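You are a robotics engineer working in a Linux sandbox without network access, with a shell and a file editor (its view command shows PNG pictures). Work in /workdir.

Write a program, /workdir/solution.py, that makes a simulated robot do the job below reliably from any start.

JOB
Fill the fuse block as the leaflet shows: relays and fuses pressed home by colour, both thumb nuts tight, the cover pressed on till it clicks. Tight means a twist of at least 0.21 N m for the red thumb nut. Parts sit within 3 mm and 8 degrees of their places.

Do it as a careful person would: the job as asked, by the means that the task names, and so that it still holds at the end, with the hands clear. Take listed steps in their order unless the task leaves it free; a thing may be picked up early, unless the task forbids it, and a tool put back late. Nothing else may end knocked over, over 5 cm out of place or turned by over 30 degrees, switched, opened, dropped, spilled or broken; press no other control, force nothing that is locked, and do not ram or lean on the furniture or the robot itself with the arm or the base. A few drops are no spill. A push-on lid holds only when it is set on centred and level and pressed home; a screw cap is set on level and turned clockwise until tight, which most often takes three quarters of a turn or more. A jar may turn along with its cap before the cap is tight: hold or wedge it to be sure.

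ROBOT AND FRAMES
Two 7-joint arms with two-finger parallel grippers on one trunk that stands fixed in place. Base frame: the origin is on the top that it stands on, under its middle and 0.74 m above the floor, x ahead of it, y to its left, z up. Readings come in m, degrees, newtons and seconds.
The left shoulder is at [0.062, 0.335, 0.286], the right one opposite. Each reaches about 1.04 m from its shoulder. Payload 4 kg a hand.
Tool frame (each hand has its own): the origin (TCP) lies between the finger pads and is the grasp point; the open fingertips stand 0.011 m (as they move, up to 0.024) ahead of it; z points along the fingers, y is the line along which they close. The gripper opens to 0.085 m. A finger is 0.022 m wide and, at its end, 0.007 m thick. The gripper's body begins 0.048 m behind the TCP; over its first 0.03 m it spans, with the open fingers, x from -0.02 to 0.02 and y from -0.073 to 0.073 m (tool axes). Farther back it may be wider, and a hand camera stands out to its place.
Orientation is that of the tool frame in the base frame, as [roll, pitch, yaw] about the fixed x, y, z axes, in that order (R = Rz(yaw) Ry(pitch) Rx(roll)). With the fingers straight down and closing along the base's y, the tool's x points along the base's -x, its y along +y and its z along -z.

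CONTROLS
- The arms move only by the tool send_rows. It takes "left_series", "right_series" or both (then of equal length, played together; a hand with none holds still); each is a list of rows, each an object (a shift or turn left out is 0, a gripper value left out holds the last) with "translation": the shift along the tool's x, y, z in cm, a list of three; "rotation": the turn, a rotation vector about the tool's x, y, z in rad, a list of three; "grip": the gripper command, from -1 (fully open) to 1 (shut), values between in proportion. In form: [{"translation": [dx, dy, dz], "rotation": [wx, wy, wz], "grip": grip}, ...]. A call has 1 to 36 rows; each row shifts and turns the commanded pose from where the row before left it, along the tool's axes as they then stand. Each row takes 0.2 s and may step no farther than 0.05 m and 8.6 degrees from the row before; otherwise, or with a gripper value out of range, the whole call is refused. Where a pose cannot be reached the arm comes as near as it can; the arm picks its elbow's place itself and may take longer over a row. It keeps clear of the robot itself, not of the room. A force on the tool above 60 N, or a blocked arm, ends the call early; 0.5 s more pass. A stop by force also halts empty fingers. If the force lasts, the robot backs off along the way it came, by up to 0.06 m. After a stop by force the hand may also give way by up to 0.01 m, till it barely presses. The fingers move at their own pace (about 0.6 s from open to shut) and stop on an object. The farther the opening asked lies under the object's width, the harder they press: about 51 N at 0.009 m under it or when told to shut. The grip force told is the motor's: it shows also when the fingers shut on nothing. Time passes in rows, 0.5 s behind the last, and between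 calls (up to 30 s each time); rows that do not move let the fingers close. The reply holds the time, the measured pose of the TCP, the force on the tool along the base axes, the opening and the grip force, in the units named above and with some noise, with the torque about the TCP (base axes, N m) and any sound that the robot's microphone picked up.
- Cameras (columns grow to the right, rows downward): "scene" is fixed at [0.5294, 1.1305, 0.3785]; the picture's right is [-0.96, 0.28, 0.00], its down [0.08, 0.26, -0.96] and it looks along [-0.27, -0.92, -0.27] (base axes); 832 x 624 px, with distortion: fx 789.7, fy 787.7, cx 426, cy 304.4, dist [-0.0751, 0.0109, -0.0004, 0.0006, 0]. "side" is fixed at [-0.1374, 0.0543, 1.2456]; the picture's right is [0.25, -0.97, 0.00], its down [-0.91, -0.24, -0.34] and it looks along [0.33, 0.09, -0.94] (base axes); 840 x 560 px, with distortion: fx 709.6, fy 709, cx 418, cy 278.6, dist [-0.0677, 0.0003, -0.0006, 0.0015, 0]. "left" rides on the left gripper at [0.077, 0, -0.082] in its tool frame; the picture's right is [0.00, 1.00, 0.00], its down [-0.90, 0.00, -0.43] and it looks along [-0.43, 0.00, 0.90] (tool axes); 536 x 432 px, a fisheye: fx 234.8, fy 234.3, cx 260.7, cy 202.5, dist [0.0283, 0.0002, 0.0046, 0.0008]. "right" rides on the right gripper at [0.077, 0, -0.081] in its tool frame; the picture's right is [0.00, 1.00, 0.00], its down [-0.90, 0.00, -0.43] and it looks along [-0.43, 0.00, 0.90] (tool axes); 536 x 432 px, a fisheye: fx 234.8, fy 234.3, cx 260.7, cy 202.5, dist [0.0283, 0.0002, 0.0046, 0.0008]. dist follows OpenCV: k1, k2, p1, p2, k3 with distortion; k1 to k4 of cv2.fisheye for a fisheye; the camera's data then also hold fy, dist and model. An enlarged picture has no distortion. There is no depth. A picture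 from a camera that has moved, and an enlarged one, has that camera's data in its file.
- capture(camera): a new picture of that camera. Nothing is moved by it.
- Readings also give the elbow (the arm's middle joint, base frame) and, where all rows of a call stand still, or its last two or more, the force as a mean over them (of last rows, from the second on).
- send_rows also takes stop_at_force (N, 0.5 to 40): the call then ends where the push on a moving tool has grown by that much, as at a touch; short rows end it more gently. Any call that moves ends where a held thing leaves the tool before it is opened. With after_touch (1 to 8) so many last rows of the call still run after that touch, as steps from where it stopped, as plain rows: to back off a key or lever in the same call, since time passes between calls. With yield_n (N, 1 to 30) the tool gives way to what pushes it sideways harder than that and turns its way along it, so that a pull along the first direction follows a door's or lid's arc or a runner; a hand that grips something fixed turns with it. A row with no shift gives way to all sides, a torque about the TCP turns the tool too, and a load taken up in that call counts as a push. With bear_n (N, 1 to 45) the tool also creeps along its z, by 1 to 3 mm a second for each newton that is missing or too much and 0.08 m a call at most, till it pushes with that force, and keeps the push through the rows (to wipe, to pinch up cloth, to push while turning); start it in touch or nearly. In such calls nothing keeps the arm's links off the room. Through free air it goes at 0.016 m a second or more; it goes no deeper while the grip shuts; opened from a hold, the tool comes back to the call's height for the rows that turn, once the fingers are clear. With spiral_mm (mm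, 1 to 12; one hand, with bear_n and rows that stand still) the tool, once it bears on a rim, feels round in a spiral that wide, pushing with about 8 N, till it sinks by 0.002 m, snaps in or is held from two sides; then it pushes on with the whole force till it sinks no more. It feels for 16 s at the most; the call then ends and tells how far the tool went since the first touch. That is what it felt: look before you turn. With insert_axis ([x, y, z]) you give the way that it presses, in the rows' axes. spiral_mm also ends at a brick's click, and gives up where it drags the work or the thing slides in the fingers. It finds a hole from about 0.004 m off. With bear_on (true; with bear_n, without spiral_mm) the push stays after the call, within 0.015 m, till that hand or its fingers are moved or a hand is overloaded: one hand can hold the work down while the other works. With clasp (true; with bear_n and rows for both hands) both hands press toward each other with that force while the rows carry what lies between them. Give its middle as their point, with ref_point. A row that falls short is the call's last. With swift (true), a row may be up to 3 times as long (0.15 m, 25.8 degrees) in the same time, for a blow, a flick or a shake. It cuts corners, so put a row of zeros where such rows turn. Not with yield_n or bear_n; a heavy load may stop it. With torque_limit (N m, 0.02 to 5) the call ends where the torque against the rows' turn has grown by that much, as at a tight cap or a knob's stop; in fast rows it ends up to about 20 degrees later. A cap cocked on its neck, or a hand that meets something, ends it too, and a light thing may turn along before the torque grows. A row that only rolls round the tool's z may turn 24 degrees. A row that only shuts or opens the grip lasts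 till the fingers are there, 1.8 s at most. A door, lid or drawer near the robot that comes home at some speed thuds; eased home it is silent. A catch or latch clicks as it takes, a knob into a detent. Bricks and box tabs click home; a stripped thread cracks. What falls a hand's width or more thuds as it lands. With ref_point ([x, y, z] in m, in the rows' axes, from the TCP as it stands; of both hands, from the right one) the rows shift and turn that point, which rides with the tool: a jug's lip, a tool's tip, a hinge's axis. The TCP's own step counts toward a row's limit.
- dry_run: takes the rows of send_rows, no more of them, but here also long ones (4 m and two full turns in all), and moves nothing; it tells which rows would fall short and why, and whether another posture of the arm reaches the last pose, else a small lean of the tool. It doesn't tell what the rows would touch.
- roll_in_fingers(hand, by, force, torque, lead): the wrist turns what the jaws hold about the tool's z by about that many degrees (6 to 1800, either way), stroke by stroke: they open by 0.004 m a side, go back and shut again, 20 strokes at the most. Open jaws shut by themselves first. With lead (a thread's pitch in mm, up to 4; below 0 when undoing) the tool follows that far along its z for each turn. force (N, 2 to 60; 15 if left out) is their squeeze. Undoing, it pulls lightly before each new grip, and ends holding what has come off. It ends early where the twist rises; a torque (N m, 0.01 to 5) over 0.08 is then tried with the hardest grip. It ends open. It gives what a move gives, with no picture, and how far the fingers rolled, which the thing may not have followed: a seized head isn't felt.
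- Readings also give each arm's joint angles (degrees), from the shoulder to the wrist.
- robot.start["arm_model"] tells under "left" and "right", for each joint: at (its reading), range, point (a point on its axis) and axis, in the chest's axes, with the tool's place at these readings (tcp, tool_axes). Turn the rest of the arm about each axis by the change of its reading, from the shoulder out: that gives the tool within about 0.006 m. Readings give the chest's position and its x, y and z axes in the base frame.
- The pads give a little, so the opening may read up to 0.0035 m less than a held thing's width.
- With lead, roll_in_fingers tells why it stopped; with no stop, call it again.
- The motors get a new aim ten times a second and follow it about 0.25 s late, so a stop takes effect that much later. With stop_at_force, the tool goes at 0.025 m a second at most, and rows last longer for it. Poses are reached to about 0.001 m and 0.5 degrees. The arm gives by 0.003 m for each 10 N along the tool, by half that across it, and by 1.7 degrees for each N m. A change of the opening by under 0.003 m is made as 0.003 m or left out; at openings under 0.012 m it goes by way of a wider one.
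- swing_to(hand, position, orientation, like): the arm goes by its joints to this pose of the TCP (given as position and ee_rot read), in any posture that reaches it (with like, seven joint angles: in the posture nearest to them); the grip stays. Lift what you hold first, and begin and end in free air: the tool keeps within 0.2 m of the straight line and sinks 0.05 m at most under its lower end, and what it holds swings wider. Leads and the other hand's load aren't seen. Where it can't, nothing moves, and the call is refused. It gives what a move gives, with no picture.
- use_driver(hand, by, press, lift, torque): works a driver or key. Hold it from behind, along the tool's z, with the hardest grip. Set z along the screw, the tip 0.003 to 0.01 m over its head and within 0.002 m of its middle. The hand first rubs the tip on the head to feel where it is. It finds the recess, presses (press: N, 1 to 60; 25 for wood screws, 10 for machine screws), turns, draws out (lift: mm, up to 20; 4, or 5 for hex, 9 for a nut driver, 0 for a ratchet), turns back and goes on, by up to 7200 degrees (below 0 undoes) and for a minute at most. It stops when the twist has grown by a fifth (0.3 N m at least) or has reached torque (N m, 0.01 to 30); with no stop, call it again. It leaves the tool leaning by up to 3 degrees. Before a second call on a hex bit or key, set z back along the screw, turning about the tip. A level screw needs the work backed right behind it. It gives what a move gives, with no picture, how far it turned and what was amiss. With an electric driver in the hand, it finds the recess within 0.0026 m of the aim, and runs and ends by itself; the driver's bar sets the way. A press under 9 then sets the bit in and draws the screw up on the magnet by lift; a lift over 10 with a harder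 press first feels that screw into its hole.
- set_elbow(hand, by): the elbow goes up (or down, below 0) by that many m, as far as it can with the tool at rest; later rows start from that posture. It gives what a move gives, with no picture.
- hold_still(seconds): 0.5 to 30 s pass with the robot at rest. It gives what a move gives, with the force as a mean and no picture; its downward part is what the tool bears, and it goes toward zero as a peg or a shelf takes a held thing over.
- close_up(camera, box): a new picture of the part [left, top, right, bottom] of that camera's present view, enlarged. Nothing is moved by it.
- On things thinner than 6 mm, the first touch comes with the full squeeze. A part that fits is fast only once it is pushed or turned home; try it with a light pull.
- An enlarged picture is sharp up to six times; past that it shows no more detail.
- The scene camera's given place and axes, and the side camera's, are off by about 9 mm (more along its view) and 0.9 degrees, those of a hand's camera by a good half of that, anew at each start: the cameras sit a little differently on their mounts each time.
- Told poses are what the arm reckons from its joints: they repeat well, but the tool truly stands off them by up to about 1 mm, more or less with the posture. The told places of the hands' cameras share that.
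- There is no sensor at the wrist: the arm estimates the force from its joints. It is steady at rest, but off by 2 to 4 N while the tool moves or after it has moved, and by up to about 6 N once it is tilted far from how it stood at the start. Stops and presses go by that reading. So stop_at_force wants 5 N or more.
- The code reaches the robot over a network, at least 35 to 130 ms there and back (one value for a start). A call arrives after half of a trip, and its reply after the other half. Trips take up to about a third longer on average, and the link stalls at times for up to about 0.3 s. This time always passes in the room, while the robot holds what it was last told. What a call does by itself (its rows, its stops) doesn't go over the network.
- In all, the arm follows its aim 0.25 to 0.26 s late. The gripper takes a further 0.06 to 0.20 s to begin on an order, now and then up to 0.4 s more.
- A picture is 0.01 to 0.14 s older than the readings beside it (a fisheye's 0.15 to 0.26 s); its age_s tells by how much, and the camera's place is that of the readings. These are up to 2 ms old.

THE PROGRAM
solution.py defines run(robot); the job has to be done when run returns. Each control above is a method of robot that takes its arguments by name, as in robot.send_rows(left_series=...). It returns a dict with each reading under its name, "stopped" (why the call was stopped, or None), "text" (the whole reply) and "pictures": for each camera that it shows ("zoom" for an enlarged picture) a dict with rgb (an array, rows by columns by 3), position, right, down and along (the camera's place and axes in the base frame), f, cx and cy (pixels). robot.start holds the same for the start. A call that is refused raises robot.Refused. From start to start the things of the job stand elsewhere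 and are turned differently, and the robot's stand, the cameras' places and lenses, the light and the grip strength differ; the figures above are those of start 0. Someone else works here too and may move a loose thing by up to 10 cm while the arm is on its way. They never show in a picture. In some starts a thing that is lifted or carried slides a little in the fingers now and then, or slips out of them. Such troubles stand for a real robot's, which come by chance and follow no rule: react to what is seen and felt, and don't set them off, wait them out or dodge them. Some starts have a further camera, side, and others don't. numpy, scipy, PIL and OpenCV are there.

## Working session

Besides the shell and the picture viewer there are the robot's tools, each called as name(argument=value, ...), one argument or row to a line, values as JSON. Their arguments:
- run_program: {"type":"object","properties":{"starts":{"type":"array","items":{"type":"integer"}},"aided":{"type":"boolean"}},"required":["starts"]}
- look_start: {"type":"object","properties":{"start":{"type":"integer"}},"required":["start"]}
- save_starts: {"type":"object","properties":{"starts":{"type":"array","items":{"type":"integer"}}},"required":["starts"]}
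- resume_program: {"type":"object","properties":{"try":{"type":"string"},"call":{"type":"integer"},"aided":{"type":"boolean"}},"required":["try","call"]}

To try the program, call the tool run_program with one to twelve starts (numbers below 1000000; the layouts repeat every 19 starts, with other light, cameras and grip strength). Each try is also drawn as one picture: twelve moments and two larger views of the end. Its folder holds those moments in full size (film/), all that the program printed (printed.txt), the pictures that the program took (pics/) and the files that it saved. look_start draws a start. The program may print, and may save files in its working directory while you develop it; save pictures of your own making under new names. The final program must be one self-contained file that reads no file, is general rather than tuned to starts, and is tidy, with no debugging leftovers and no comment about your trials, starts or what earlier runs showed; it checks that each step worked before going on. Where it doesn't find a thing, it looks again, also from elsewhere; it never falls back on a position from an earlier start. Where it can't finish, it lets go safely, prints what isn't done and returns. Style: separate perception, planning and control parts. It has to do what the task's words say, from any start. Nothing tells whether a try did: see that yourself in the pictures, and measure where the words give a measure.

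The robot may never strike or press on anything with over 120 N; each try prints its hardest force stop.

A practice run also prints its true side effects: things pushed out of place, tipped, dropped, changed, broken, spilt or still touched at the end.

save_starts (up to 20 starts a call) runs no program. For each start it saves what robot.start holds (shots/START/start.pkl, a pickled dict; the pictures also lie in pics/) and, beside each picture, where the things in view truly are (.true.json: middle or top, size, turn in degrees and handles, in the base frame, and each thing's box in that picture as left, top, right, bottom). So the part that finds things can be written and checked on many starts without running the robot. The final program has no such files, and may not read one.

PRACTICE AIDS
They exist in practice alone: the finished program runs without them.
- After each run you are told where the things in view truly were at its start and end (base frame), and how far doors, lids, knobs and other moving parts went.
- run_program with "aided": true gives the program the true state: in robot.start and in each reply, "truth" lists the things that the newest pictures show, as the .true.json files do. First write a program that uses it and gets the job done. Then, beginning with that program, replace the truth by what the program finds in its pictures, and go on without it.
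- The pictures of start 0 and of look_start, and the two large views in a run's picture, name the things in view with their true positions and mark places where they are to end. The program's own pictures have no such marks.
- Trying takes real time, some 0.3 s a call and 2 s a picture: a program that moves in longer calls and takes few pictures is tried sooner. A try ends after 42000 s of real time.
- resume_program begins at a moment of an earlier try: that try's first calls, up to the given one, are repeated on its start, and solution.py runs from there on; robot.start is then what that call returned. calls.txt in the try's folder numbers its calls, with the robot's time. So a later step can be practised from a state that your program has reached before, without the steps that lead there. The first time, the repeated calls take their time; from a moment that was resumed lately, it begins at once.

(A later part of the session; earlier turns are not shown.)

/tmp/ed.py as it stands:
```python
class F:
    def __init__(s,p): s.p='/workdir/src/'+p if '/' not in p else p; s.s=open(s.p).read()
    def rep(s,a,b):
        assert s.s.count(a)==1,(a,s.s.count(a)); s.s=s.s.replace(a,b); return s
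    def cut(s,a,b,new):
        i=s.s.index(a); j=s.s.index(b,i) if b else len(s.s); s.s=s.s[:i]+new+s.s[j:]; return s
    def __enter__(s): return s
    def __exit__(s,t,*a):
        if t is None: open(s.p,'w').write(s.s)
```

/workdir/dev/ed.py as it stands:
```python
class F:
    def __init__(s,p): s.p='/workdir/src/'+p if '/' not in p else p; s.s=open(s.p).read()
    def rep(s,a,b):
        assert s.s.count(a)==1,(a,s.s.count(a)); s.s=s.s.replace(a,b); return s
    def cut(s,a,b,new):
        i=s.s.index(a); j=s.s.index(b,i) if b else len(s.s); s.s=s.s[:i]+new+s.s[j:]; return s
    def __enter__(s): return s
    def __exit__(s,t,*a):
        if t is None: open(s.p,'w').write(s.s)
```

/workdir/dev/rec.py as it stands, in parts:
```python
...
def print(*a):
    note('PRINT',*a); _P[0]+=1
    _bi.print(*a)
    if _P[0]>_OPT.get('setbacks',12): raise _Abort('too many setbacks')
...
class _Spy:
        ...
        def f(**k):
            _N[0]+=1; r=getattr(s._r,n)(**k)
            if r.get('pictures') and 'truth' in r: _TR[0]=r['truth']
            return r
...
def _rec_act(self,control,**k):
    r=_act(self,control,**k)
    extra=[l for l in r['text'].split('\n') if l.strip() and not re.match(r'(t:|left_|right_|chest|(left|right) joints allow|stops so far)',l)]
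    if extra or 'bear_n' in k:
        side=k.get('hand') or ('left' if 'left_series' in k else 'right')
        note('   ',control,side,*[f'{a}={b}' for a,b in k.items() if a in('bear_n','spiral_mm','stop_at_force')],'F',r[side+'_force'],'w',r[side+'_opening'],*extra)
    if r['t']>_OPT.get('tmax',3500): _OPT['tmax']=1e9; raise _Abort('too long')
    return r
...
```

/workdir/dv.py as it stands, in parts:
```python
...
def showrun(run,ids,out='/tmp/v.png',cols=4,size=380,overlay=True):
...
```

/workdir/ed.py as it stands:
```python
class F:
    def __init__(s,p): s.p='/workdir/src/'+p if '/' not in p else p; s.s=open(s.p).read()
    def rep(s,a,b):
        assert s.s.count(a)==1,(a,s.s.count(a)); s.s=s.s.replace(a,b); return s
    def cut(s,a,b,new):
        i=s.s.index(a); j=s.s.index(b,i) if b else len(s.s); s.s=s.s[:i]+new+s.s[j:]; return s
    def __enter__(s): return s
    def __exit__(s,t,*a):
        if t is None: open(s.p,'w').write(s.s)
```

```bash
cd /workdir && ./lg 028_start66 230 | head -150
```

```text
#629 t1584 v0 pick_for == red blade fuse (10 A): left move at [ 0.13  -0.079  0.024] q0.92 up 1.00 lean 0 gripcost 0.2 
#638 t1595 v2 shut left w 5.2 for 5.1
#639 t1597 v2 resting_place [0.33  0.01  0.013] 
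#645 t1606 v3 pick_for == red blade fuse (10 A): right pass at [0.327 0.01  0.006] q0.60 up -1.00 lean 0 gripcost 0.7 
#652 t1623 v4 PRINT red blade fuse (10 A): the red blade fuse is no longer where it was
#652 t1623 v4 pick_for == red blade fuse (10 A): right pass at [0.333 0.009 0.006] q0.64 up -1.00 lean 0 gripcost 1.9 
#661 t1633 v6 shut right w 4.8 for 4.2
#669 t1656 v8 measure_load right 2 moved [ 2.8  0.1 -4.7] ang 4.3 q 0.71
#681 t1681 v10 measure_load right 2 moved [-0.4 -0.1 -1.3] ang 6.7 q 0.68
#684 t1684 v12 measure_load right 2 moved [ 0.1  0.  -0.2] ang 4.6 q 0.67
#687 t1689 v12 shut left w 4.8 for 5.1
#701 t1727 v13 measure_load left 1 moved [-0.1 -0.6 -0.1] ang 14.1 q 0.90
#701 t1727 v13 line_up 10 A left lean 50 block [ 0.1 -0.3 -0. ]
#708 t1742 v15 measure_load left 2 moved [-0.6 -1.   0.2] ang 13.4 q 0.64
#711 t1751 v16 measure_load left 1 moved [1.3 0.8 1. ] ang 0.2 q 0.80
#711 t1751 v16 line_up 10 A left lean 51 block [-0.  -0.4  0. ]
#717 t1761 v18 measure_load left 2 moved [-1.3 -0.8 -0.9] ang 0.3 q 0.64
#720 t1770 v19 measure_load left 1 moved [ 0.1  0.8 -0. ] ang 14.9 q 0.81
#720 t1770 v19 line_up 10 A left lean 51 block [ 0.2 -0.2  0. ]
#726 t1781 v21 measure_load left 2 moved [ 0.3 -0.8  0.5] ang 13.7 q 0.63
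#726 t1781 v21 PRINT red blade fuse (10 A): the left arm cannot seat the red blade fuse as it is held
#726 t1781 v21 resting_place [0.33  0.01  0.011] 
#741 t1811 v24 pick_for == red blade fuse (10 A): right pass at [0.33  0.009 0.01 ] q0.84 up 0.00 lean 0 gripcost 0.8 
#743 t1815 v24     swing_to left F [0.1, -1.3, 1.3] w 0.0129 the left forearm leant on something, up to 34 N hardest press of base, trunk or arm so far: 33 N stopped (left hand): the arm was blocked (forearm on something outside);
#743 t1815 v24 PRINT red blade fuse (10 A): the left arm was stopped: stopped (left hand): the arm was blocked (forearm on something outside); the commanded pose is now the measured one
#743 t1815 v24 pick_for == red blade fuse (10 A): right pass at [0.33  0.009 0.01 ] q0.84 up 0.00 lean 0 gripcost 2.0 
#744 t1816 v24     send_rows right F [-0.7, -0.8, 1.7] w 0.0118 the left forearm leant on something, up to 9 N hardest press of base, trunk or arm so far: 33 N
#745 t1818 v24     swing_to left F [0.1, -1.4, -0.7] w 0.0129 the left forearm leant on something, up to 36 N hardest press of base, trunk or arm so far: 33 N stopped (left hand): the arm was blocked; the commanded pose is now the
#745 t1818 v24 PRINT red blade fuse (10 A): the left arm was stopped: stopped (left hand): the arm was blocked; the commanded pose is now the measured one
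#745 t1818 v24 pick_for == red blade fuse (10 A): right pass at [0.33  0.009 0.01 ] q0.84 up 0.00 lean 15 gripcost 3.5 
#746 t1819 v24     send_rows right F [-0.7, -0.8, 1.6] w 0.0118 hardest press of base, trunk or arm so far: 33 N
#747 t1821 v24     swing_to right F [0.9, -1.7, 1.4] w 0.0118 hardest press of base, trunk or arm so far: 33 N
#748 t1823 v24     swing_to right F [0.5, -1.0, 0.4] w 0.0118 hardest press of base, trunk or arm so far: 33 N
#749 t1824 v24     send_rows right F [0.6, -0.9, 0.3] w 0.0118 hardest press of base, trunk or arm so far: 33 N
#751 t1826 v25     send_rows right F [0.4, 0.6, 1.9] w 0.0118 hardest press of base, trunk or arm so far: 33 N
#753 t1827 v26     send_rows right F [-0.3, -0.3, 0.9] w 0.0118 hardest press of base, trunk or arm so far: 33 N
#754 t1828 v26     send_rows right stop_at_force=14 F [-1.2, -0.3, 2.1] w 0.0118 hardest press of base, trunk or arm so far: 33 N
#755 t1830 v26     send_rows right F [-1.2, -0.3, 2.2] w 0.0044 hardest press of base, trunk or arm so far: 33 N
#755 t1830 v26 shut right w 4.4 for 4.2
#756 t1832 v26     send_rows right F [1.1, -0.8, -0.9] w 0.0044 hardest press of base, trunk or arm so far: 33 N
#757 t1839 v26     swing_to left F [1.6, 2.0, 0.5] w 0.0129 hardest press of base, trunk or arm so far: 33 N
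#758 t1842 v26     swing_to left F [2.8, 0.4, 0.6] w 0.0129 hardest press of base, trunk or arm so far: 33 N
#759 t1844 v26     swing_to left F [3.3, 1.3, 0.7] w 0.0129 hardest press of base, trunk or arm so far: 33 N
#760 t1848 v26     swing_to right F [0.6, -0.7, 1.9] w 0.0044 hardest press of base, trunk or arm so far: 33 N
#761 t1851 v26     swing_to right F [0.2, 1.4, 1.7] w 0.0044 hardest press of base, trunk or arm so far: 33 N
#762 t1852 v26     send_rows left F [3.2, 1.3, 0.9] w 0.0129 hardest press of base, trunk or arm so far: 33 N
#763 t1858 v26     swing_to left F [-0.2, -0.9, 1.0] w 0.0129 hardest press of base, trunk or arm so far: 33 N
#764 t1859 v26     send_rows left F [0.1, -1.0, 0.9] w 0.0129 hardest press of base, trunk or arm so far: 33 N
#766 t1859 v28 measure_load right 2 moved [ 0.   0.4 -0.1] ang 2.2 q 0.82
#767 t1861 v28     send_rows left F [-0.6, 0.5, 0.6] w 0.0129 hardest press of base, trunk or arm so far: 33 N
#769 t1861 v30 measure_load right 2 moved [ 0.1 -0.  -0.1] ang 0.1 q 0.86
#770 t1862 v30     send_rows left F [0.4, -1.1, 0.7] w 0.0129 hardest press of base, trunk or arm so far: 33 N
#771 t1864 v30     send_rows left stop_at_force=14 F [0.9, -0.9, 0.0] w 0.0129 hardest press of base, trunk or arm so far: 33 N
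#772 t1865 v30     send_rows left F [1.5, -2.1, -0.3] w 0.0052 hardest press of base, trunk or arm so far: 33 N
#772 t1865 v30 shut left w 5.2 for 5.1
#773 t1866 v30     send_rows right F [1.0, 0.8, 1.2] w 0.0118 hardest press of base, trunk or arm so far: 33 N
#774 t1868 v30     send_rows right F [0.2, 1.1, 2.2] w 0.0118 hardest press of base, trunk or arm so far: 33 N
#775 t1871 v30     send_rows left F [-0.8, -1.7, -1.2] w 0.0052 hardest press of base, trunk or arm so far: 33 N
#776 t1875 v30     swing_to left F [1.8, 0.5, 0.3] w 0.0052 hardest press of base, trunk or arm so far: 33 N
#777 t1877 v30     send_rows left F [1.1, -1.8, 1.0] w 0.0052 hardest press of base, trunk or arm so far: 33 N
#778 t1877 v31 measure_load left 1 moved [ 0.1 -0.4  0.2] ang 0.3 q 0.84
#778 t1877 v31 line_up 10 A left lean 50 block [-0.  -0.3 -0. ]
#779 t1878 v31     send_rows left stop_at_force=14 F [0.2, -1.2, 2.5] w 0.0052 hardest press of base, trunk or arm so far: 33 N
#780 t1879 v31     send_rows left F [1.0, 0.1, 6.9] w 0.0052 hardest press of base, trunk or arm so far: 33 N
#781 t1880 v31     send_rows left F [1.0, 0.0, 6.8] w 0.0052 hardest press of base, trunk or arm so far: 33 N
#781 t1880 v31    press 4 [-0.1  0.2  1.5] [1.0, 0.0, 6.8]
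#782 t1882 v31     send_rows left F [3.2, -0.3, 14.0] w 0.0052 hardest press of base, trunk or arm so far: 33 N
#782 t1882 v31    press 12 [ 0.1 -0.1  0.7] [3.2, -0.3, 14.0]
#783 t1883 v31     send_rows left F [2.5, 1.1, 23.0] w 0.0052 hardest press of base, trunk or arm so far: 33 N
#783 t1883 v31    press 20 [0.2 0.2 0.2] [2.5, 1.1, 23.0]
#784 t1884 v31     swing_to left F [1.0, -1.2, 1.0] w 0.0052 hardest press of base, trunk or arm so far: 33 N
#784 t1884 v31 felt (0, 0) sunk 1.3 [0.2 0.  7.2]
#785 t1885 v31     send_rows left F [0.8, 0.2, 16.1] w 0.0052 hardest press of base, trunk or arm so far: 33 N
#785 t1885 v31    press 12 [-0.2  0.3  0.1] [0.8, 0.2, 16.1]
#786 t1886 v31     send_rows left F [-1.2, 2.2, 23.8] w 0.0052 hardest press of base, trunk or arm so far: 33 N
#786 t1886 v31    press 20 [0.  0.6 0. ] [-1.2, 2.2, 23.8]
#787 t1888 v31     send_rows left F [-0.5, 2.0, 30.7] w 0.0052 hardest press of base, trunk or arm so far: 33 N
#787 t1888 v31    press 27 [ 0.3  1.3 -1.1] [-0.5, 2.0, 30.7]
#788 t1889 v31     send_rows left F [-0.5, 3.7, 29.5] w 0.0052 hardest press of base, trunk or arm so far: 33 N
#788 t1889 v31    press 33 [ 0.6  3.8 -4.6] [-0.5, 3.7, 29.5]
#789 t1890 v31     swing_to left F [0.9, -2.2, 1.3] w 0.0052 hardest press of base, trunk or arm so far: 33 N
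#790 t1891 v31     send_rows left F [0.7, -2.4, 0.8] w 0.0107 hardest press of base, trunk or arm so far: 33 N
#791 t1893 v31     send_rows left F [-0.8, -1.9, -1.9] w 0.0107 hardest press of base, trunk or arm so far: 33 N
#792 t1893 v32 look_at red blade fuse off [ 0.3  0.2 -0.7] ang 2.0 q 0.74
#793 t1894 v32     send_rows left F [-0.6, -1.8, -1.9] w 0.0 hardest press of base, trunk or arm so far: 33 N
#794 t1895 v32     send_rows left F [1.1, 0.0, 0.0] w 0.0 hardest press of base, trunk or arm so far: 33 N
#795 t1897 v32     send_rows left stop_at_force=14 F [0.7, 1.1, 10.9] w 0.0 hardest press of base, trunk or arm so far: 33 N
#796 t1898 v32     send_rows left F [-1.0, 0.8, 17.9] w 0.0 hardest press of base, trunk or arm so far: 33 N
#797 t1899 v32     swing_to left F [-0.6, -1.1, 2.8] w 0.0 hardest press of base, trunk or arm so far: 33 N
#798 t1900 v32     send_rows left F [-0.1, -0.8, 6.9] w 0.0 hardest press of base, trunk or arm so far: 33 N
#798 t1900 v32    press 5 [-0.2  0.1  0.2] [-0.1, -0.8, 6.9]
#799 t1901 v32     send_rows left F [-1.6, 0.2, 16.5] w 0.0 hardest press of base, trunk or arm so far: 33 N
#799 t1901 v32    press 12 [ 0.   0.1 -0.1] [-1.6, 0.2, 16.5]
#800 t1902 v32     send_rows left F [-1.0, 0.6, 24.7] w 0.0 hardest press of base, trunk or arm so far: 33 N
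#800 t1902 v32    press 20 [ 0.1  0.2 -0.2] [-1.0, 0.6, 24.7]
#801 t1904 v32     send_rows left F [-0.6, 0.8, 34.4] w 0.0 hardest press of base, trunk or arm so far: 33 N
#801 t1904 v32    press 27 [ 0.2 -0.3 -0.5] [-0.6, 0.8, 34.4]
#802 t1905 v32     send_rows left F [-0.8, -0.9, 39.0] w 0.0 hardest press of base, trunk or arm so far: 33 N
#802 t1905 v32    press 33 [-0.1 -0.5 -1.2] [-0.8, -0.9, 39.0]
#803 t1906 v32     send_rows left F [1.3, -6.2, 37.1] w 0.0 heard: snap hardest press of base, trunk or arm so far: 33 N
#803 t1906 v32    press 39 [-0.4 -3.2 -4. ] [1.3, -6.2, 37.1]
#804 t1907 v32     swing_to left F [0.8, -0.4, 2.3] w 0.0 hardest press of base, trunk or arm so far: 33 N
#805 t1909 v32     send_rows left F [-0.1, -0.9, -1.3] w 0.0 hardest press of base, trunk or arm so far: 33 N
#806 t1910 v32     send_rows left F [1.2, -1.7, -0.6] w 0.0166 hardest press of base, trunk or arm so far: 33 N
#807 t1911 v32     send_rows left F [1.1, -1.8, -0.6] w 0.0166 hardest press of base, trunk or arm so far: 33 N
#808 t1911 v33 look_at red blade fuse off [-0.1  0.3 -0.2] ang 1.1 q 0.96
#808 t1911 v33 pick_for == blue blade fuse (15 A): right fit at [ 0.132 -0.108  0.024] q0.98 up 1.00 lean 40 gripcost 14.5 
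#809 t1913 v33     send_rows right F [0.3, 1.4, 2.2] w 0.0118 hardest press of base, trunk or arm so far: 33 N
#810 t1917 v33     swing_to right F [-0.6, -0.6, 2.0] w 0.0118 hardest press of base, trunk or arm so far: 33 N
#811 t1921 v33     swing_to right F [-0.2, -0.9, 0.5] w 0.0118 hardest press of base, trunk or arm so far: 33 N
#812 t1922 v33     send_rows right F [-0.2, -0.9, 0.5] w 0.0118 hardest press of base, trunk or arm so far: 33 N
#814 t1924 v34     send_rows right F [-0.2, 0.6, 2.5] w 0.0118 hardest press of base, trunk or arm so far: 33 N
#816 t1926 v35     send_rows right F [-0.8, -0.1, 1.0] w 0.0118 hardest press of base, trunk or arm so far: 33 N
#817 t1927 v35     send_rows right stop_at_force=14 F [-1.1, 0.5, 1.8] w 0.0118 hardest press of base, trunk or arm so far: 33 N
#818 t1928 v35     send_rows right F [-1.4, 1.0, 1.4] w 0.0052 hardest press of base, trunk or arm so far: 33 N
#818 t1928 v35 shut right w 5.2 for 5.1
#819 t1930 v35     send_rows right F [-2.0, 1.0, -1.4] w 0.0052 hardest press of base, trunk or arm so far: 33 N
#820 t1938 v35     swing_to left F [0.7, 1.5, -0.3] w 0.0166 hardest press of base, trunk or arm so far: 33 N
#821 t1940 v35     swing_to right F [-1.0, -1.1, -1.0] w 0.0052 hardest press of base, trunk or arm so far: 33 N
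#822 t1948 v35     swing_to right F [-1.6, 0.3, 0.1] w 0.0052 hardest press of base, trunk or arm so far: 33 N
#823 t1955 v35     swing_to right F [0.6, -1.8, 3.2] w 0.0052 hardest press of base, trunk or arm so far: 33 N
#824 t1963 v35     swing_to right F [0.5, 0.3, 0.4] w 0.0052 hardest press of base, trunk or arm so far: 33 N
#825 t1964 v35     swing_to right F [0.5, -0.7, 2.9] w 0.0052 hardest press of base, trunk or arm so far: 33 N
#826 t1966 v35     send_rows right F [-0.4, 1.8, 3.0] w 0.0052 hardest press of base, trunk or arm so far: 33 N
#827 t1966 v36 measure_load right 1 moved [0.1 0.1 0.1] ang 1.5 q 0.85
#827 t1966 v36 line_up 15 A right lean 40 block None
#828 t1968 v36     send_rows right stop_at_force=14 F [0.0, 1.8, 3.0] w 0.0052 hardest press of base, trunk or arm so far: 33 N
#829 t1968 v36     send_rows right F [0.3, 0.9, 3.1] w 0.0052 hardest press of base, trunk or arm so far: 33 N
#830 t1970 v36     send_rows right F [0.1, 1.2, 6.8] w 0.0052 hardest press of base, trunk or arm so far: 33 N
#830 t1970 v36    press 4 [0.5 0.  0.5] [0.1, 1.2, 6.8]
#831 t1971 v36     send_rows right F [0.2, 0.1, 13.9] w 0.0052 hardest press of base, trunk or arm so far: 33 N
#831 t1971 v36    press 12 [ 0.6 -0.3 -0. ] [0.2, 0.1, 13.9]
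#832 t1972 v36     send_rows right F [0.1, 1.2, 21.5] w 0.0052 hardest press of base, trunk or arm so far: 33 N
#832 t1972 v36    press 20 [ 0.5  0.  -0.3] [0.1, 1.2, 21.5]
#833 t1973 v36     swing_to right F [0.1, 0.8, 3.7] w 0.0052 hardest press of base, trunk or arm so far: 33 N
#833 t1973 v36 felt (0, 0) sunk 0.8 [0.7 0.4 6.5]
#834 t1974 v36     send_rows right F [-0.9, -0.2, 1.0] w 0.0052 hardest press of base, trunk or arm so far: 33 N
#835 t1975 v36     send_rows right stop_at_force=14 F [-0.3, -1.4, 1.8] w 0.0052 hardest press of base, trunk or arm so far: 33 N
#836 t1976 v36     send_rows right F [0.5, -1.5, 4.6] w 0.0052 hardest press of base, trunk or arm so far: 33 N
#837 t1978 v36     send_rows right F [0.5, -0.9, 6.4] w 0.0052 hardest press of base, trunk or arm so far: 33 N
#837 t1978 v36    press 4 [0.7 0.1 0.4] [0.5, -0.9, 6.4]
#838 t1979 v36     send_rows right F [1.2, -1.0, 14.0] w 0.0052 hardest press of base, trunk or arm so far: 33 N
#838 t1979 v36    press 12 [ 0.7  0.2 -0.6] [1.2, -1.0, 14.0]
#839 t1980 v36     send_rows right F [1.4, 0.0, 22.0] w 0.0052 hardest press of base, trunk or arm so far: 33 N
#839 t1980 v36    press 20 [ 0.8 -0.1 -1.6] [1.4, 0.0, 22.0]
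#840 t1981 v36     swing_to right F [1.5, -0.3, 4.0] w 0.0052 hardest press of base, trunk or arm so far: 33 N
#840 t1981 v36 felt (1.7, 0) sunk 2.0 [0.8 1.7 5.3]
#841 t1983 v36     send_rows right F [1.3, -1.2, 15.2] w 0.0052 hardest press of base, trunk or arm so far: 33 N
#841 t1983 v36    press 12 [-0.1 -0.2 -0.1] [1.3, -1.2, 15.2]
#842 t1984 v36     send_rows right F [1.1, -2.2, 23.8] w 0.0052 hardest press of base, trunk or arm so far: 33 N
```

View /workdir/runs/028_start66/film.png

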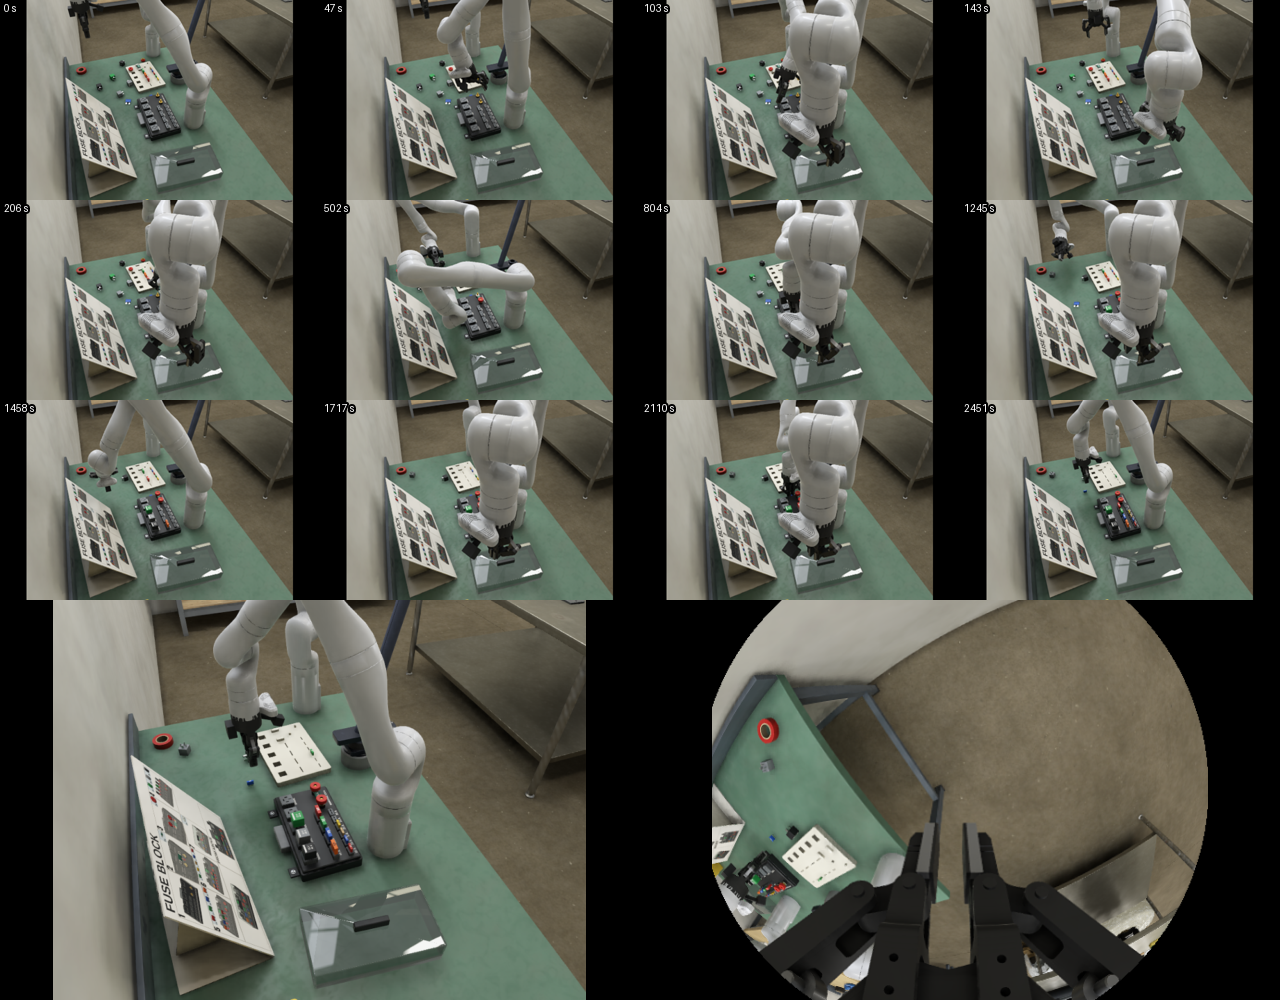

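```bash
cd /workdir && ./py - <<E
from ed import F
with F('/workdir/dev/rec.py') as f:
    f.rep("stops so far)","stops so far|hardest press)")
E
./lg 028_start66 200 'snapshot|(send_rows|swing_to).*[0-9] hardest press|   press' | sed -n 52,200p; grep -n -E "^ *(73[5-9]|74[0-5]|10[6-9]|11[0-7])\b" runs/028_start66/calls.txt | cut -c1-330; ls runs/028_start66 runs/028_start66/film
```

```text
#862 t2020 v40 line_up 5 A right lean 20 block [ 0.5  1.2 -0. ]
#868 t2028 v40 felt (0, 0) sunk 1.4 [ 0.5 -0.2  6.4]
#872 t2033 v40     send_rows right F [0.1, -0.2, 32.1] w 0.0052 heard: snap hardest press of base, trunk or arm so far: 33 N
#876 t2037 v41 look_at beige blade fuse off [-0.1 -0.  -0.3] ang 1.3 q 0.93
#876 t2037 v41 pick_for == yellow blade fuse (20 A): left fit at [ 0.125 -0.021  0.024] q0.94 up 1.00 lean 40 gripcost 14.5 
#888 t2063 v43 shut left w 5.2 for 5.1
#892 t2070 v44 measure_load left 1 moved [-0.2  0.2 -0.2] ang 0.2 q 0.76
#892 t2070 v44 line_up 20 A left lean 40 block [-0.   0.9  0. ]
#898 t2078 v44 felt (0, 0) sunk 2.2 [ 0.4 -0.2  4.6]
#901 t2081 v44     send_rows left F [3.9, 4.7, 23.0] w 0.0052 heard: snap hardest press of base, trunk or arm so far: 33 N
#905 t2086 v45 look_at yellow blade fuse off [0.  0.  0.3] ang 0.8 q 0.90
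#905 t2086 v45 pick_for == blue blade fuse (15 A): right move at [0.201 0.083 0.003] q0.82 up 0.00 lean 0 gripcost 1.1 
#917 t2110 v47 shut right w 19.2 for 19.2
#918 t2112 v47 resting_place [0.33  0.01  0.003] 
#924 t2120 v48 pick_for == blue blade fuse (15 A): left pass at [0.33  0.011 0.003] q0.93 up 0.01 lean 0 gripcost 4.2 
#936 t2142 v50 shut left w 18.5 for 18.2
#943 t2158 v52 measure_load left 2 moved [ 1.2  0.1 -1.4] ang 2.5 q 0.91
#946 t2160 v54 measure_load left 2 moved [-0.3 -0.   0.5] ang 0.4 q 0.91
#949 t2164 v54 shut right w 5.2 for 5.1
#966 t2193 v54 PRINT blue blade fuse (15 A): the right arm finds no free way
#966 t2193 v54 resting_place [0.33  0.01  0.013] 
#972 t2204 v55 pick_for == blue blade fuse (15 A): left pass at [0.329 0.    0.003] q0.94 up -0.00 lean 0 gripcost 4.1 
#984 t2226 v57 shut left w 18.5 for 18.2
#991 t2241 v59 measure_load left 2 moved [ 1.   0.1 -1.6] ang 2.7 q 0.90
#994 t2243 v61 measure_load left 2 moved [-0.2 -0.   0.3] ang 0.4 q 0.93
#997 t2247 v61 shut right w 5.2 for 5.1
#1014 t2276 v61 PRINT blue blade fuse (15 A): the right arm finds no free way
#1014 t2276 v61 resting_place [0.33  0.01  0.013] 
#1020 t2287 v62 pick_for == blue blade fuse (15 A): left pass at [0.327 0.01  0.006] q0.67 up -1.00 lean 0 gripcost 0.7 
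#1032 t2310 v64 shut left w 4.8 for 4.2
#1040 t2330 v66 measure_load left 2 moved [ 1.2  0.7 -5. ] ang 2.2 q 0.68
#1041 t2334 v66 PRINT blue blade fuse (15 A): the hands find no way to meet
#1041 t2334 v66 resting_place [0.33  0.01  0.007] 
#1049 t2349 v67 pick_for == blue blade fuse (15 A): left pass at [ 0.329 -0.002  0.003] q0.95 up -0.00 lean 0 gripcost 4.1 
#1058 t2374 v69 shut left w 18.5 for 18.2
#1065 t2389 v71 measure_load left 2 moved [ 1.  -0.  -1.5] ang 0.5 q 0.85
#1068 t2391 v73 measure_load left 2 moved [-0.3 -0.1  0.3] ang 0.7 q 0.86
#1071 t2395 v73 shut right w 5.2 for 5.1
#1088 t2422 v73 PRINT blue blade fuse (15 A): the right arm finds no free way
#1088 t2422 v73 resting_place [0.33  0.01  0.013] 
#1094 t2434 v74 pick_for == blue blade fuse (15 A): left pass at [0.328 0.01  0.006] q0.62 up -1.00 lean 0 gripcost 1.8 
#1101 t2451 v75 PRINT blue blade fuse (15 A): the blue blade fuse is no longer where it was
#1101 t2451 v75 ABORT too many setbacks
#1101 t2451 v75 END real 2005 cpu 58
106:106 212.5 s swing_to
107:107 214.0 s send_rows
108:108 216.2 s send_rows
109:109 216.3 s close_up
110:110 217.9 s send_rows
111:111 222.1 s swing_to
112:112 223.1 s send_rows
113:113 223.2 s close_up
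114:114 225.2 s send_rows
115:115 225.3 s close_up
116:116 226.4 s send_rows
117:117 228.0 s send_rows
735:735 1810.8 s close_up
736:736 1813.1 s send_rows
737:737 1814.6 s swing_to
738:738 1815.9 s send_rows
739:739 1817.9 s swing_to
740:740 1819.2 s send_rows
741:741 1820.8 s swing_to
742:742 1822.8 s swing_to
743:743 1823.8 s send_rows
744:744 1823.9 s close_up
745:745 1825.9 s send_rows
runs/028_start66:
calls.txt
film
film.png
log.txt
pics
printed.txt
rec.pkl
solution.py

runs/028_start66/film:
00_0s.png
01_47s.png
02_103s.png
03_143s.png
04_206s.png
05_502s.png
06_804s.png
07_1245s.png
08_1458s.png
09_1717s.png
10_2110s.png
11_2451s.png
```

```bash
cd /workdir && ./py - <<E
from dv import *
d=showrun('028_start66',[2,3,4,5,6,7,12,13,14,21,22,23],cols=4,size=330,overlay='after')
for i in range(19,27): r=d['views'][i]; print(i,r['side'],r['tag'],r['t'],r['joints'],r['tool'][:3,3],r['tool'][:3,2],r['partner'][1][:3,3])
E
cat runs/028_start66/log.txt | sed -n 18,24p | cut -c1-400
```

```text
19 left inspect 1780.9 [ 16.   26.8  -1.3 131.2 -83.8  42.1  58.2] [0.35 0.02 0.15] [ 0.   -0.71 -0.71] [ 0.35 -0.04  0.18]
20 right inspect 1780.9 [ 12.8  22.3  -0.9 130.9 -76.1  44.6  51.9] [ 0.35 -0.04  0.18] [ 0.    0.71 -0.71] [0.35 0.02 0.15]
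21 left set_down 1799.7 [ 31.5  59.3  -0.2  64.9 -18.1  90.1 -25.4] [0.4  0.01 0.08] [-0.62  0.01 -0.78] [ 0.3  -0.66  0.36]
22 right check_tray/locate 1807.6 [ 37.6   1.6  -8.1 119.9   0.2  58.4 104.2] [ 0.25 -0.13  0.23] [ 0.  0. -1.] [0.4  0.01 0.08]
23 right search 1810.7 [32.6 14.3 -1.3 95.3  0.3 70.2 86.1] [ 0.39 -0.11  0.28] [ 0.  0. -1.] [0.4  0.01 0.08]
24 right approach 1823.8 [ 60.3  28.9  -1.9 116.4  28.7  30.4  94.3] [0.32 0.01 0.1 ] [ 0.26  0.   -0.97] [0.42 0.01 0.12]
25 right take_up 1825.9 [ 61.3  35.1   1.5 116.8  31.7  23.8  90.3] [0.33 0.01 0.05] [ 0.26 -0.   -0.97] [0.42 0.01 0.12]
26 right hand_over 1859.0 [  3.2  49.6  -2.5 111.2 -73.3  67.4 131. ] [ 0.42 -0.02  0.13] [-0.2   0.88 -0.42] [0.44 0.08 0.18]
#711 t1751 v16 line_up 10 A left lean 51 block [-0.  -0.4  0. ]
#717 t1761 v18 measure_load left 2 moved [-1.3 -0.8 -0.9] ang 0.3 q 0.64
#720 t1770 v19 measure_load left 1 moved [ 0.1  0.8 -0. ] ang 14.9 q 0.81
#720 t1770 v19 line_up 10 A left lean 51 block [ 0.2 -0.2  0. ]
#726 t1781 v21 measure_load left 2 moved [ 0.3 -0.8  0.5] ang 13.7 q 0.63
#726 t1781 v21 PRINT red blade fuse (10 A): the left arm cannot seat the red blade fuse as it is held
#726 t1781 v21 snapshot seat 12 real 1411
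```

View /tmp/v.png

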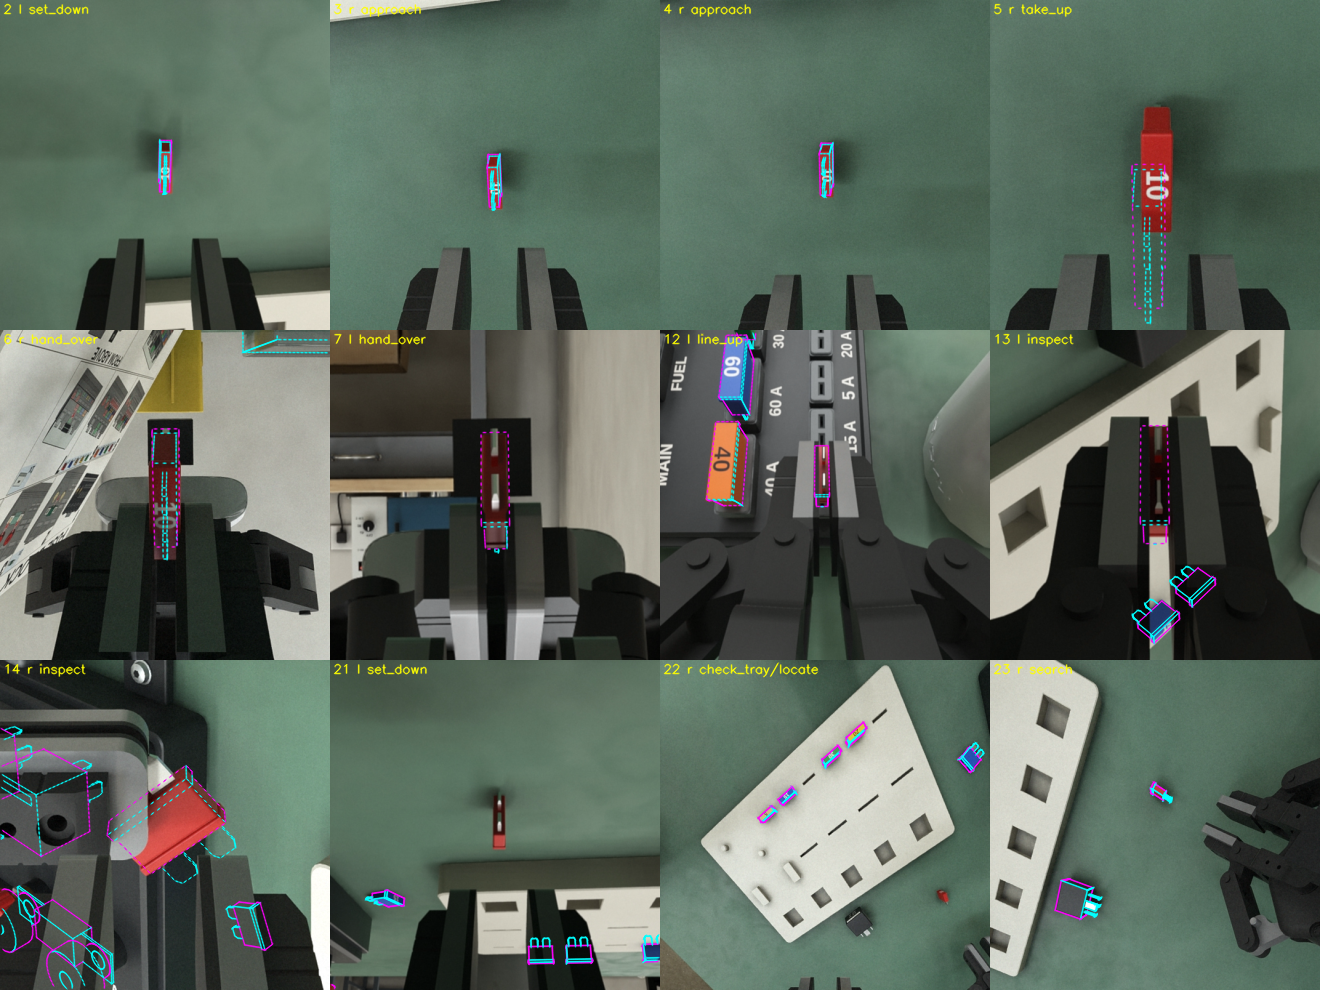

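```bash
cd /workdir && ./lg 027_start66 190 'snapshot|   press|held|line_up|measure_load|shut|lowered|send_rows|roll_in' | sed -n 1,70p; ./py - <<E
import cv2
im=cv2.imread('runs/028_start66/film/11_2451s.png'); print(im.shape)
cv2.imwrite('/tmp/v.png',cv2.resize(im[im.shape[0]//4:,:im.shape[1]*3//4],None,fx=2,fy=2,interpolation=cv2.INTER_CUBIC))
E
```

```text
#53 t116 v16 calibrate True [258.504 239.758] -90.18 [258.655 239.801] -90.18 
#88 t176 v27 begin 19 [] cpu 21.7
#88 t176 v27 pick_for == teal main fuse (125 A): right fit at [ 0.203 -0.175  0.029] q0.93 up 1.00 lean 20 gripcost 7.2 
#109 t216 v31 look_at teal main fuse off [0.3 0.1 1.6] ang 1.5 q 0.90
#109 t216 v31 pick_for == red thumb nut (inner stud): right fit at [ 0.256 -0.162  0.027] q0.90 up 1.00 lean 0 gripcost 0.7 
#134 t425 v35 look_at red thumb nut off [0.1 0.  1.1] ang 1.0 q 0.90
#134 t425 v35 pick_for == red thumb nut (outer stud): left pass at [ 0.15  -0.266  0.009] q0.91 up -1.00 lean 0 gripcost 0.9 cpu 2.1
#188 t715 v43 look_at red thumb nut off [ 0.5 -0.   1.8] ang 1.8 q 0.91
#188 t715 v43 pick_for == black relay (MAIN): left pass at [ 0.465 -0.078  0.014] q0.87 up -0.01 lean 0 gripcost 0.1 
#247 t870 v54 look_at black relay off [ 0.1  0.  -0.2] ang 1.9 q 0.98
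#247 t870 v54 pick_for == grey relay (FUEL): left pass at [0.365 0.024 0.014] q0.86 up -0.02 lean 0 gripcost 0.1 
#264 t921 v56 pick_for == grey relay (FUEL): left pass at [ 0.291 -0.049  0.014] q0.80 up -0.00 lean 15 gripcost 2.8 
#268 t930 v57 pick_for == grey relay (FUEL): left pass at [ 0.29  -0.049  0.014] q0.88 up 0.00 lean 15 gripcost 8.0 cpu 2.1
#310 t1000 v65 look_at grey relay off [0.4 0.3 0.6] ang 3.0 q 0.89
#310 t1000 v65 pick_for == green relay (FAN): left pass at [ 0.377 -0.142  0.014] q0.81 up -0.00 lean 0 gripcost 0.1 
#353 t1078 v73 look_at green relay off [0.6 0.3 1.3] ang 0.6 q 0.97
#353 t1078 v73 pick_for == black relay (START): left pass at [ 0.293 -0.265  0.014] q0.82 up -0.00 lean 0 gripcost 0.2 
#412 t1173 v89 pick_for == black relay (START): left pass at [ 0.304 -0.15   0.012] q0.82 up -1.00 lean 0 gripcost 0.2 
#476 t1318 v100 look_at black relay off [ 0.4  0.1 -0.3] ang 2.9 q 0.98
#476 t1318 v100 pick_for == grey relay (SPARK): left pass at [ 0.462 -0.159  0.014] q0.90 up 0.00 lean 0 gripcost 0.1 
#520 t1396 v108 look_at grey relay off [-0.7  0.2  0.4] ang 0.5 q 0.85
#520 t1396 v108 pick_for == orange maxi fuse (40 A): right fit at [ 0.185 -0.076  0.029] q0.91 up 1.00 lean 0 gripcost 0.2 
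#542 t1435 v112 look_at orange maxi fuse off [0.1 0.2 0. ] ang 0.7 q 0.95
#542 t1435 v112 pick_for == blue maxi fuse (60 A): left pass at [0.393 0.083 0.004] q0.95 up 0.00 lean 0 gripcost 0.3 
#585 t1510 v120 look_at blue maxi fuse off [ 0.2  0.2 -0.6] ang 0.1 q 0.95
#585 t1510 v120 pick_for == green maxi fuse (30 A): right fit at [ 0.189 -0.117  0.029] q0.97 up 1.00 lean 10 gripcost 3.6 
#607 t1543 v124 look_at green maxi fuse off [ 0.3  0.1 -1.5] ang 0.5 q 0.97
#607 t1543 v124 pick_for == red maxi fuse (50 A): right fit at [ 0.182 -0.034  0.029] q0.90 up 1.00 lean 0 gripcost 0.2 
#629 t1576 v128 look_at red maxi fuse off [ 0.2 -0.   0.5] ang 0.6 q 0.96
#629 t1576 v128 pick_for == red blade fuse (10 A): left move at [ 0.13  -0.079  0.024] q0.92 up 1.00 lean 0 gripcost 0.2 
#642 t1600 v130 resting_place [0.33  0.01  0.013] 
#648 t1610 v131 pick_for == red blade fuse (10 A): left move at [0.33  0.02  0.003] q0.95 up -0.00 lean 0 gripcost 1.1 
#658 t1626 v133 resting_place [0.33  0.01  0.003] 
#664 t1642 v134 pick_for == red blade fuse (10 A): left move at [0.33  0.01  0.003] q0.93 up 0.01 lean 0 gripcost 1.1 
#674 t1654 v136 resting_place [0.33  0.01  0.003] 
#680 t1661 v137 pick_for == red blade fuse (10 A): right move at [0.33  0.01  0.003] q0.94 up 0.01 lean 0 gripcost 1.1 
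#693 t1692 v139 resting_place [0.33  0.01  0.003] 
#699 t1699 v140 PRINT red blade fuse (10 A): the part does not come to lie where it can be gripped
#699 t1699 v140 pick_for == red blade fuse (10 A): left move at [0.33  0.01  0.003] q0.96 up -0.00 lean 0 gripcost 3.4 
#712 t1726 v142 resting_place [0.33  0.01  0.003] 
#718 t1734 v143 pick_for == red blade fuse (10 A): right move at [0.33  0.01  0.003] q0.96 up 0.00 lean 0 gripcost 3.4 
#731 t1757 v145 resting_place [0.33  0.01  0.003] 
#737 t1764 v146 pick_for == red blade fuse (10 A): right move at [0.33  0.01  0.003] q0.94 up 0.01 lean 0 gripcost 4.2 
#747 t1776 v148 resting_place [0.33  0.01  0.003] 
#753 t1783 v149 pick_for == red blade fuse (10 A): right move at [0.33  0.01  0.003] q0.93 up 0.01 lean 0 gripcost 1.1 
#763 t1795 v151 resting_place [0.33  0.01  0.003] 
#769 t1804 v152 PRINT red blade fuse (10 A): the part does not come to lie where it can be gripped
#769 t1804 v152 pick_for == red blade fuse (10 A): right move at [0.329 0.01  0.003] q0.94 up 0.01 lean 0 gripcost 1.1 
#778 t1814 v154 resting_place [0.33  0.01  0.003] 
#784 t1822 v155 pick_for == red blade fuse (10 A): left move at [0.33  0.011 0.003] q0.95 up 0.01 lean 0 gripcost 1.1 
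#797 t1845 v157 resting_place [0.33  0.01  0.003] 
#803 t1854 v158 pick_for == red blade fuse (10 A): left move at [0.33  0.009 0.003] q0.95 up -0.00 lean 0 gripcost 1.1 
#813 t1866 v160 resting_place [0.33  0.01  0.003] 
#819 t1875 v161 pick_for == red blade fuse (10 A): right move at [0.33  0.01  0.003] q0.94 up 0.00 lean 0 gripcost 3.4 
#832 t1899 v163 resting_place [0.33  0.01  0.003] 
#838 t1908 v164 PRINT red blade fuse (10 A): the part does not come to lie where it can be gripped
#838 t1908 v164 pick_for == red blade fuse (10 A): right move at [0.33  0.01  0.003] q0.95 up 0.01 lean 15 gripcost 5.7 
#848 t1921 v166 resting_place [0.33  0.01  0.003] 
#854 t1929 v167 pick_for == red blade fuse (10 A): left move at [0.329 0.01  0.003] q0.94 up 0.02 lean 15 gripcost 6.2 
#867 t1954 v169 resting_place [0.33  0.01  0.003] 
#873 t1961 v170 pick_for == red blade fuse (10 A): right move at [0.33  0.009 0.003] q0.96 up 0.00 lean 15 gripcost 5.7 
#886 t1990 v172 resting_place [0.33  0.01  0.003] 
#892 t1997 v173 pick_for == red blade fuse (10 A): left move at [0.33  0.01  0.003] q0.95 up 0.00 lean 15 gripcost 5.9 
#905 t2029 v175 resting_place [0.33  0.01  0.003] 
#911 t2036 v176 PRINT red blade fuse (10 A): the part does not come to lie where it can be gripped
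#911 t2036 v176 pick_for == red blade fuse (10 A): left move at [0.329 0.011 0.003] q0.94 up 0.01 lean 0 gripcost 3.4 
#921 t2050 v178 resting_place [0.33  0.01  0.003] 
#927 t2058 v179 pick_for == red blade fuse (10 A): right move at [0.33  0.01  0.003] q0.94 up 0.01 lean 0 gripcost 3.4 
#940 t2088 v181 resting_place [0.33  0.01  0.003] 
#946 t2097 v182 pick_for == red blade fuse (10 A): right move at [0.33  0.01  0.003] q0.96 up 0.00 lean 0 gripcost 3.4 
(400, 640, 3)
```

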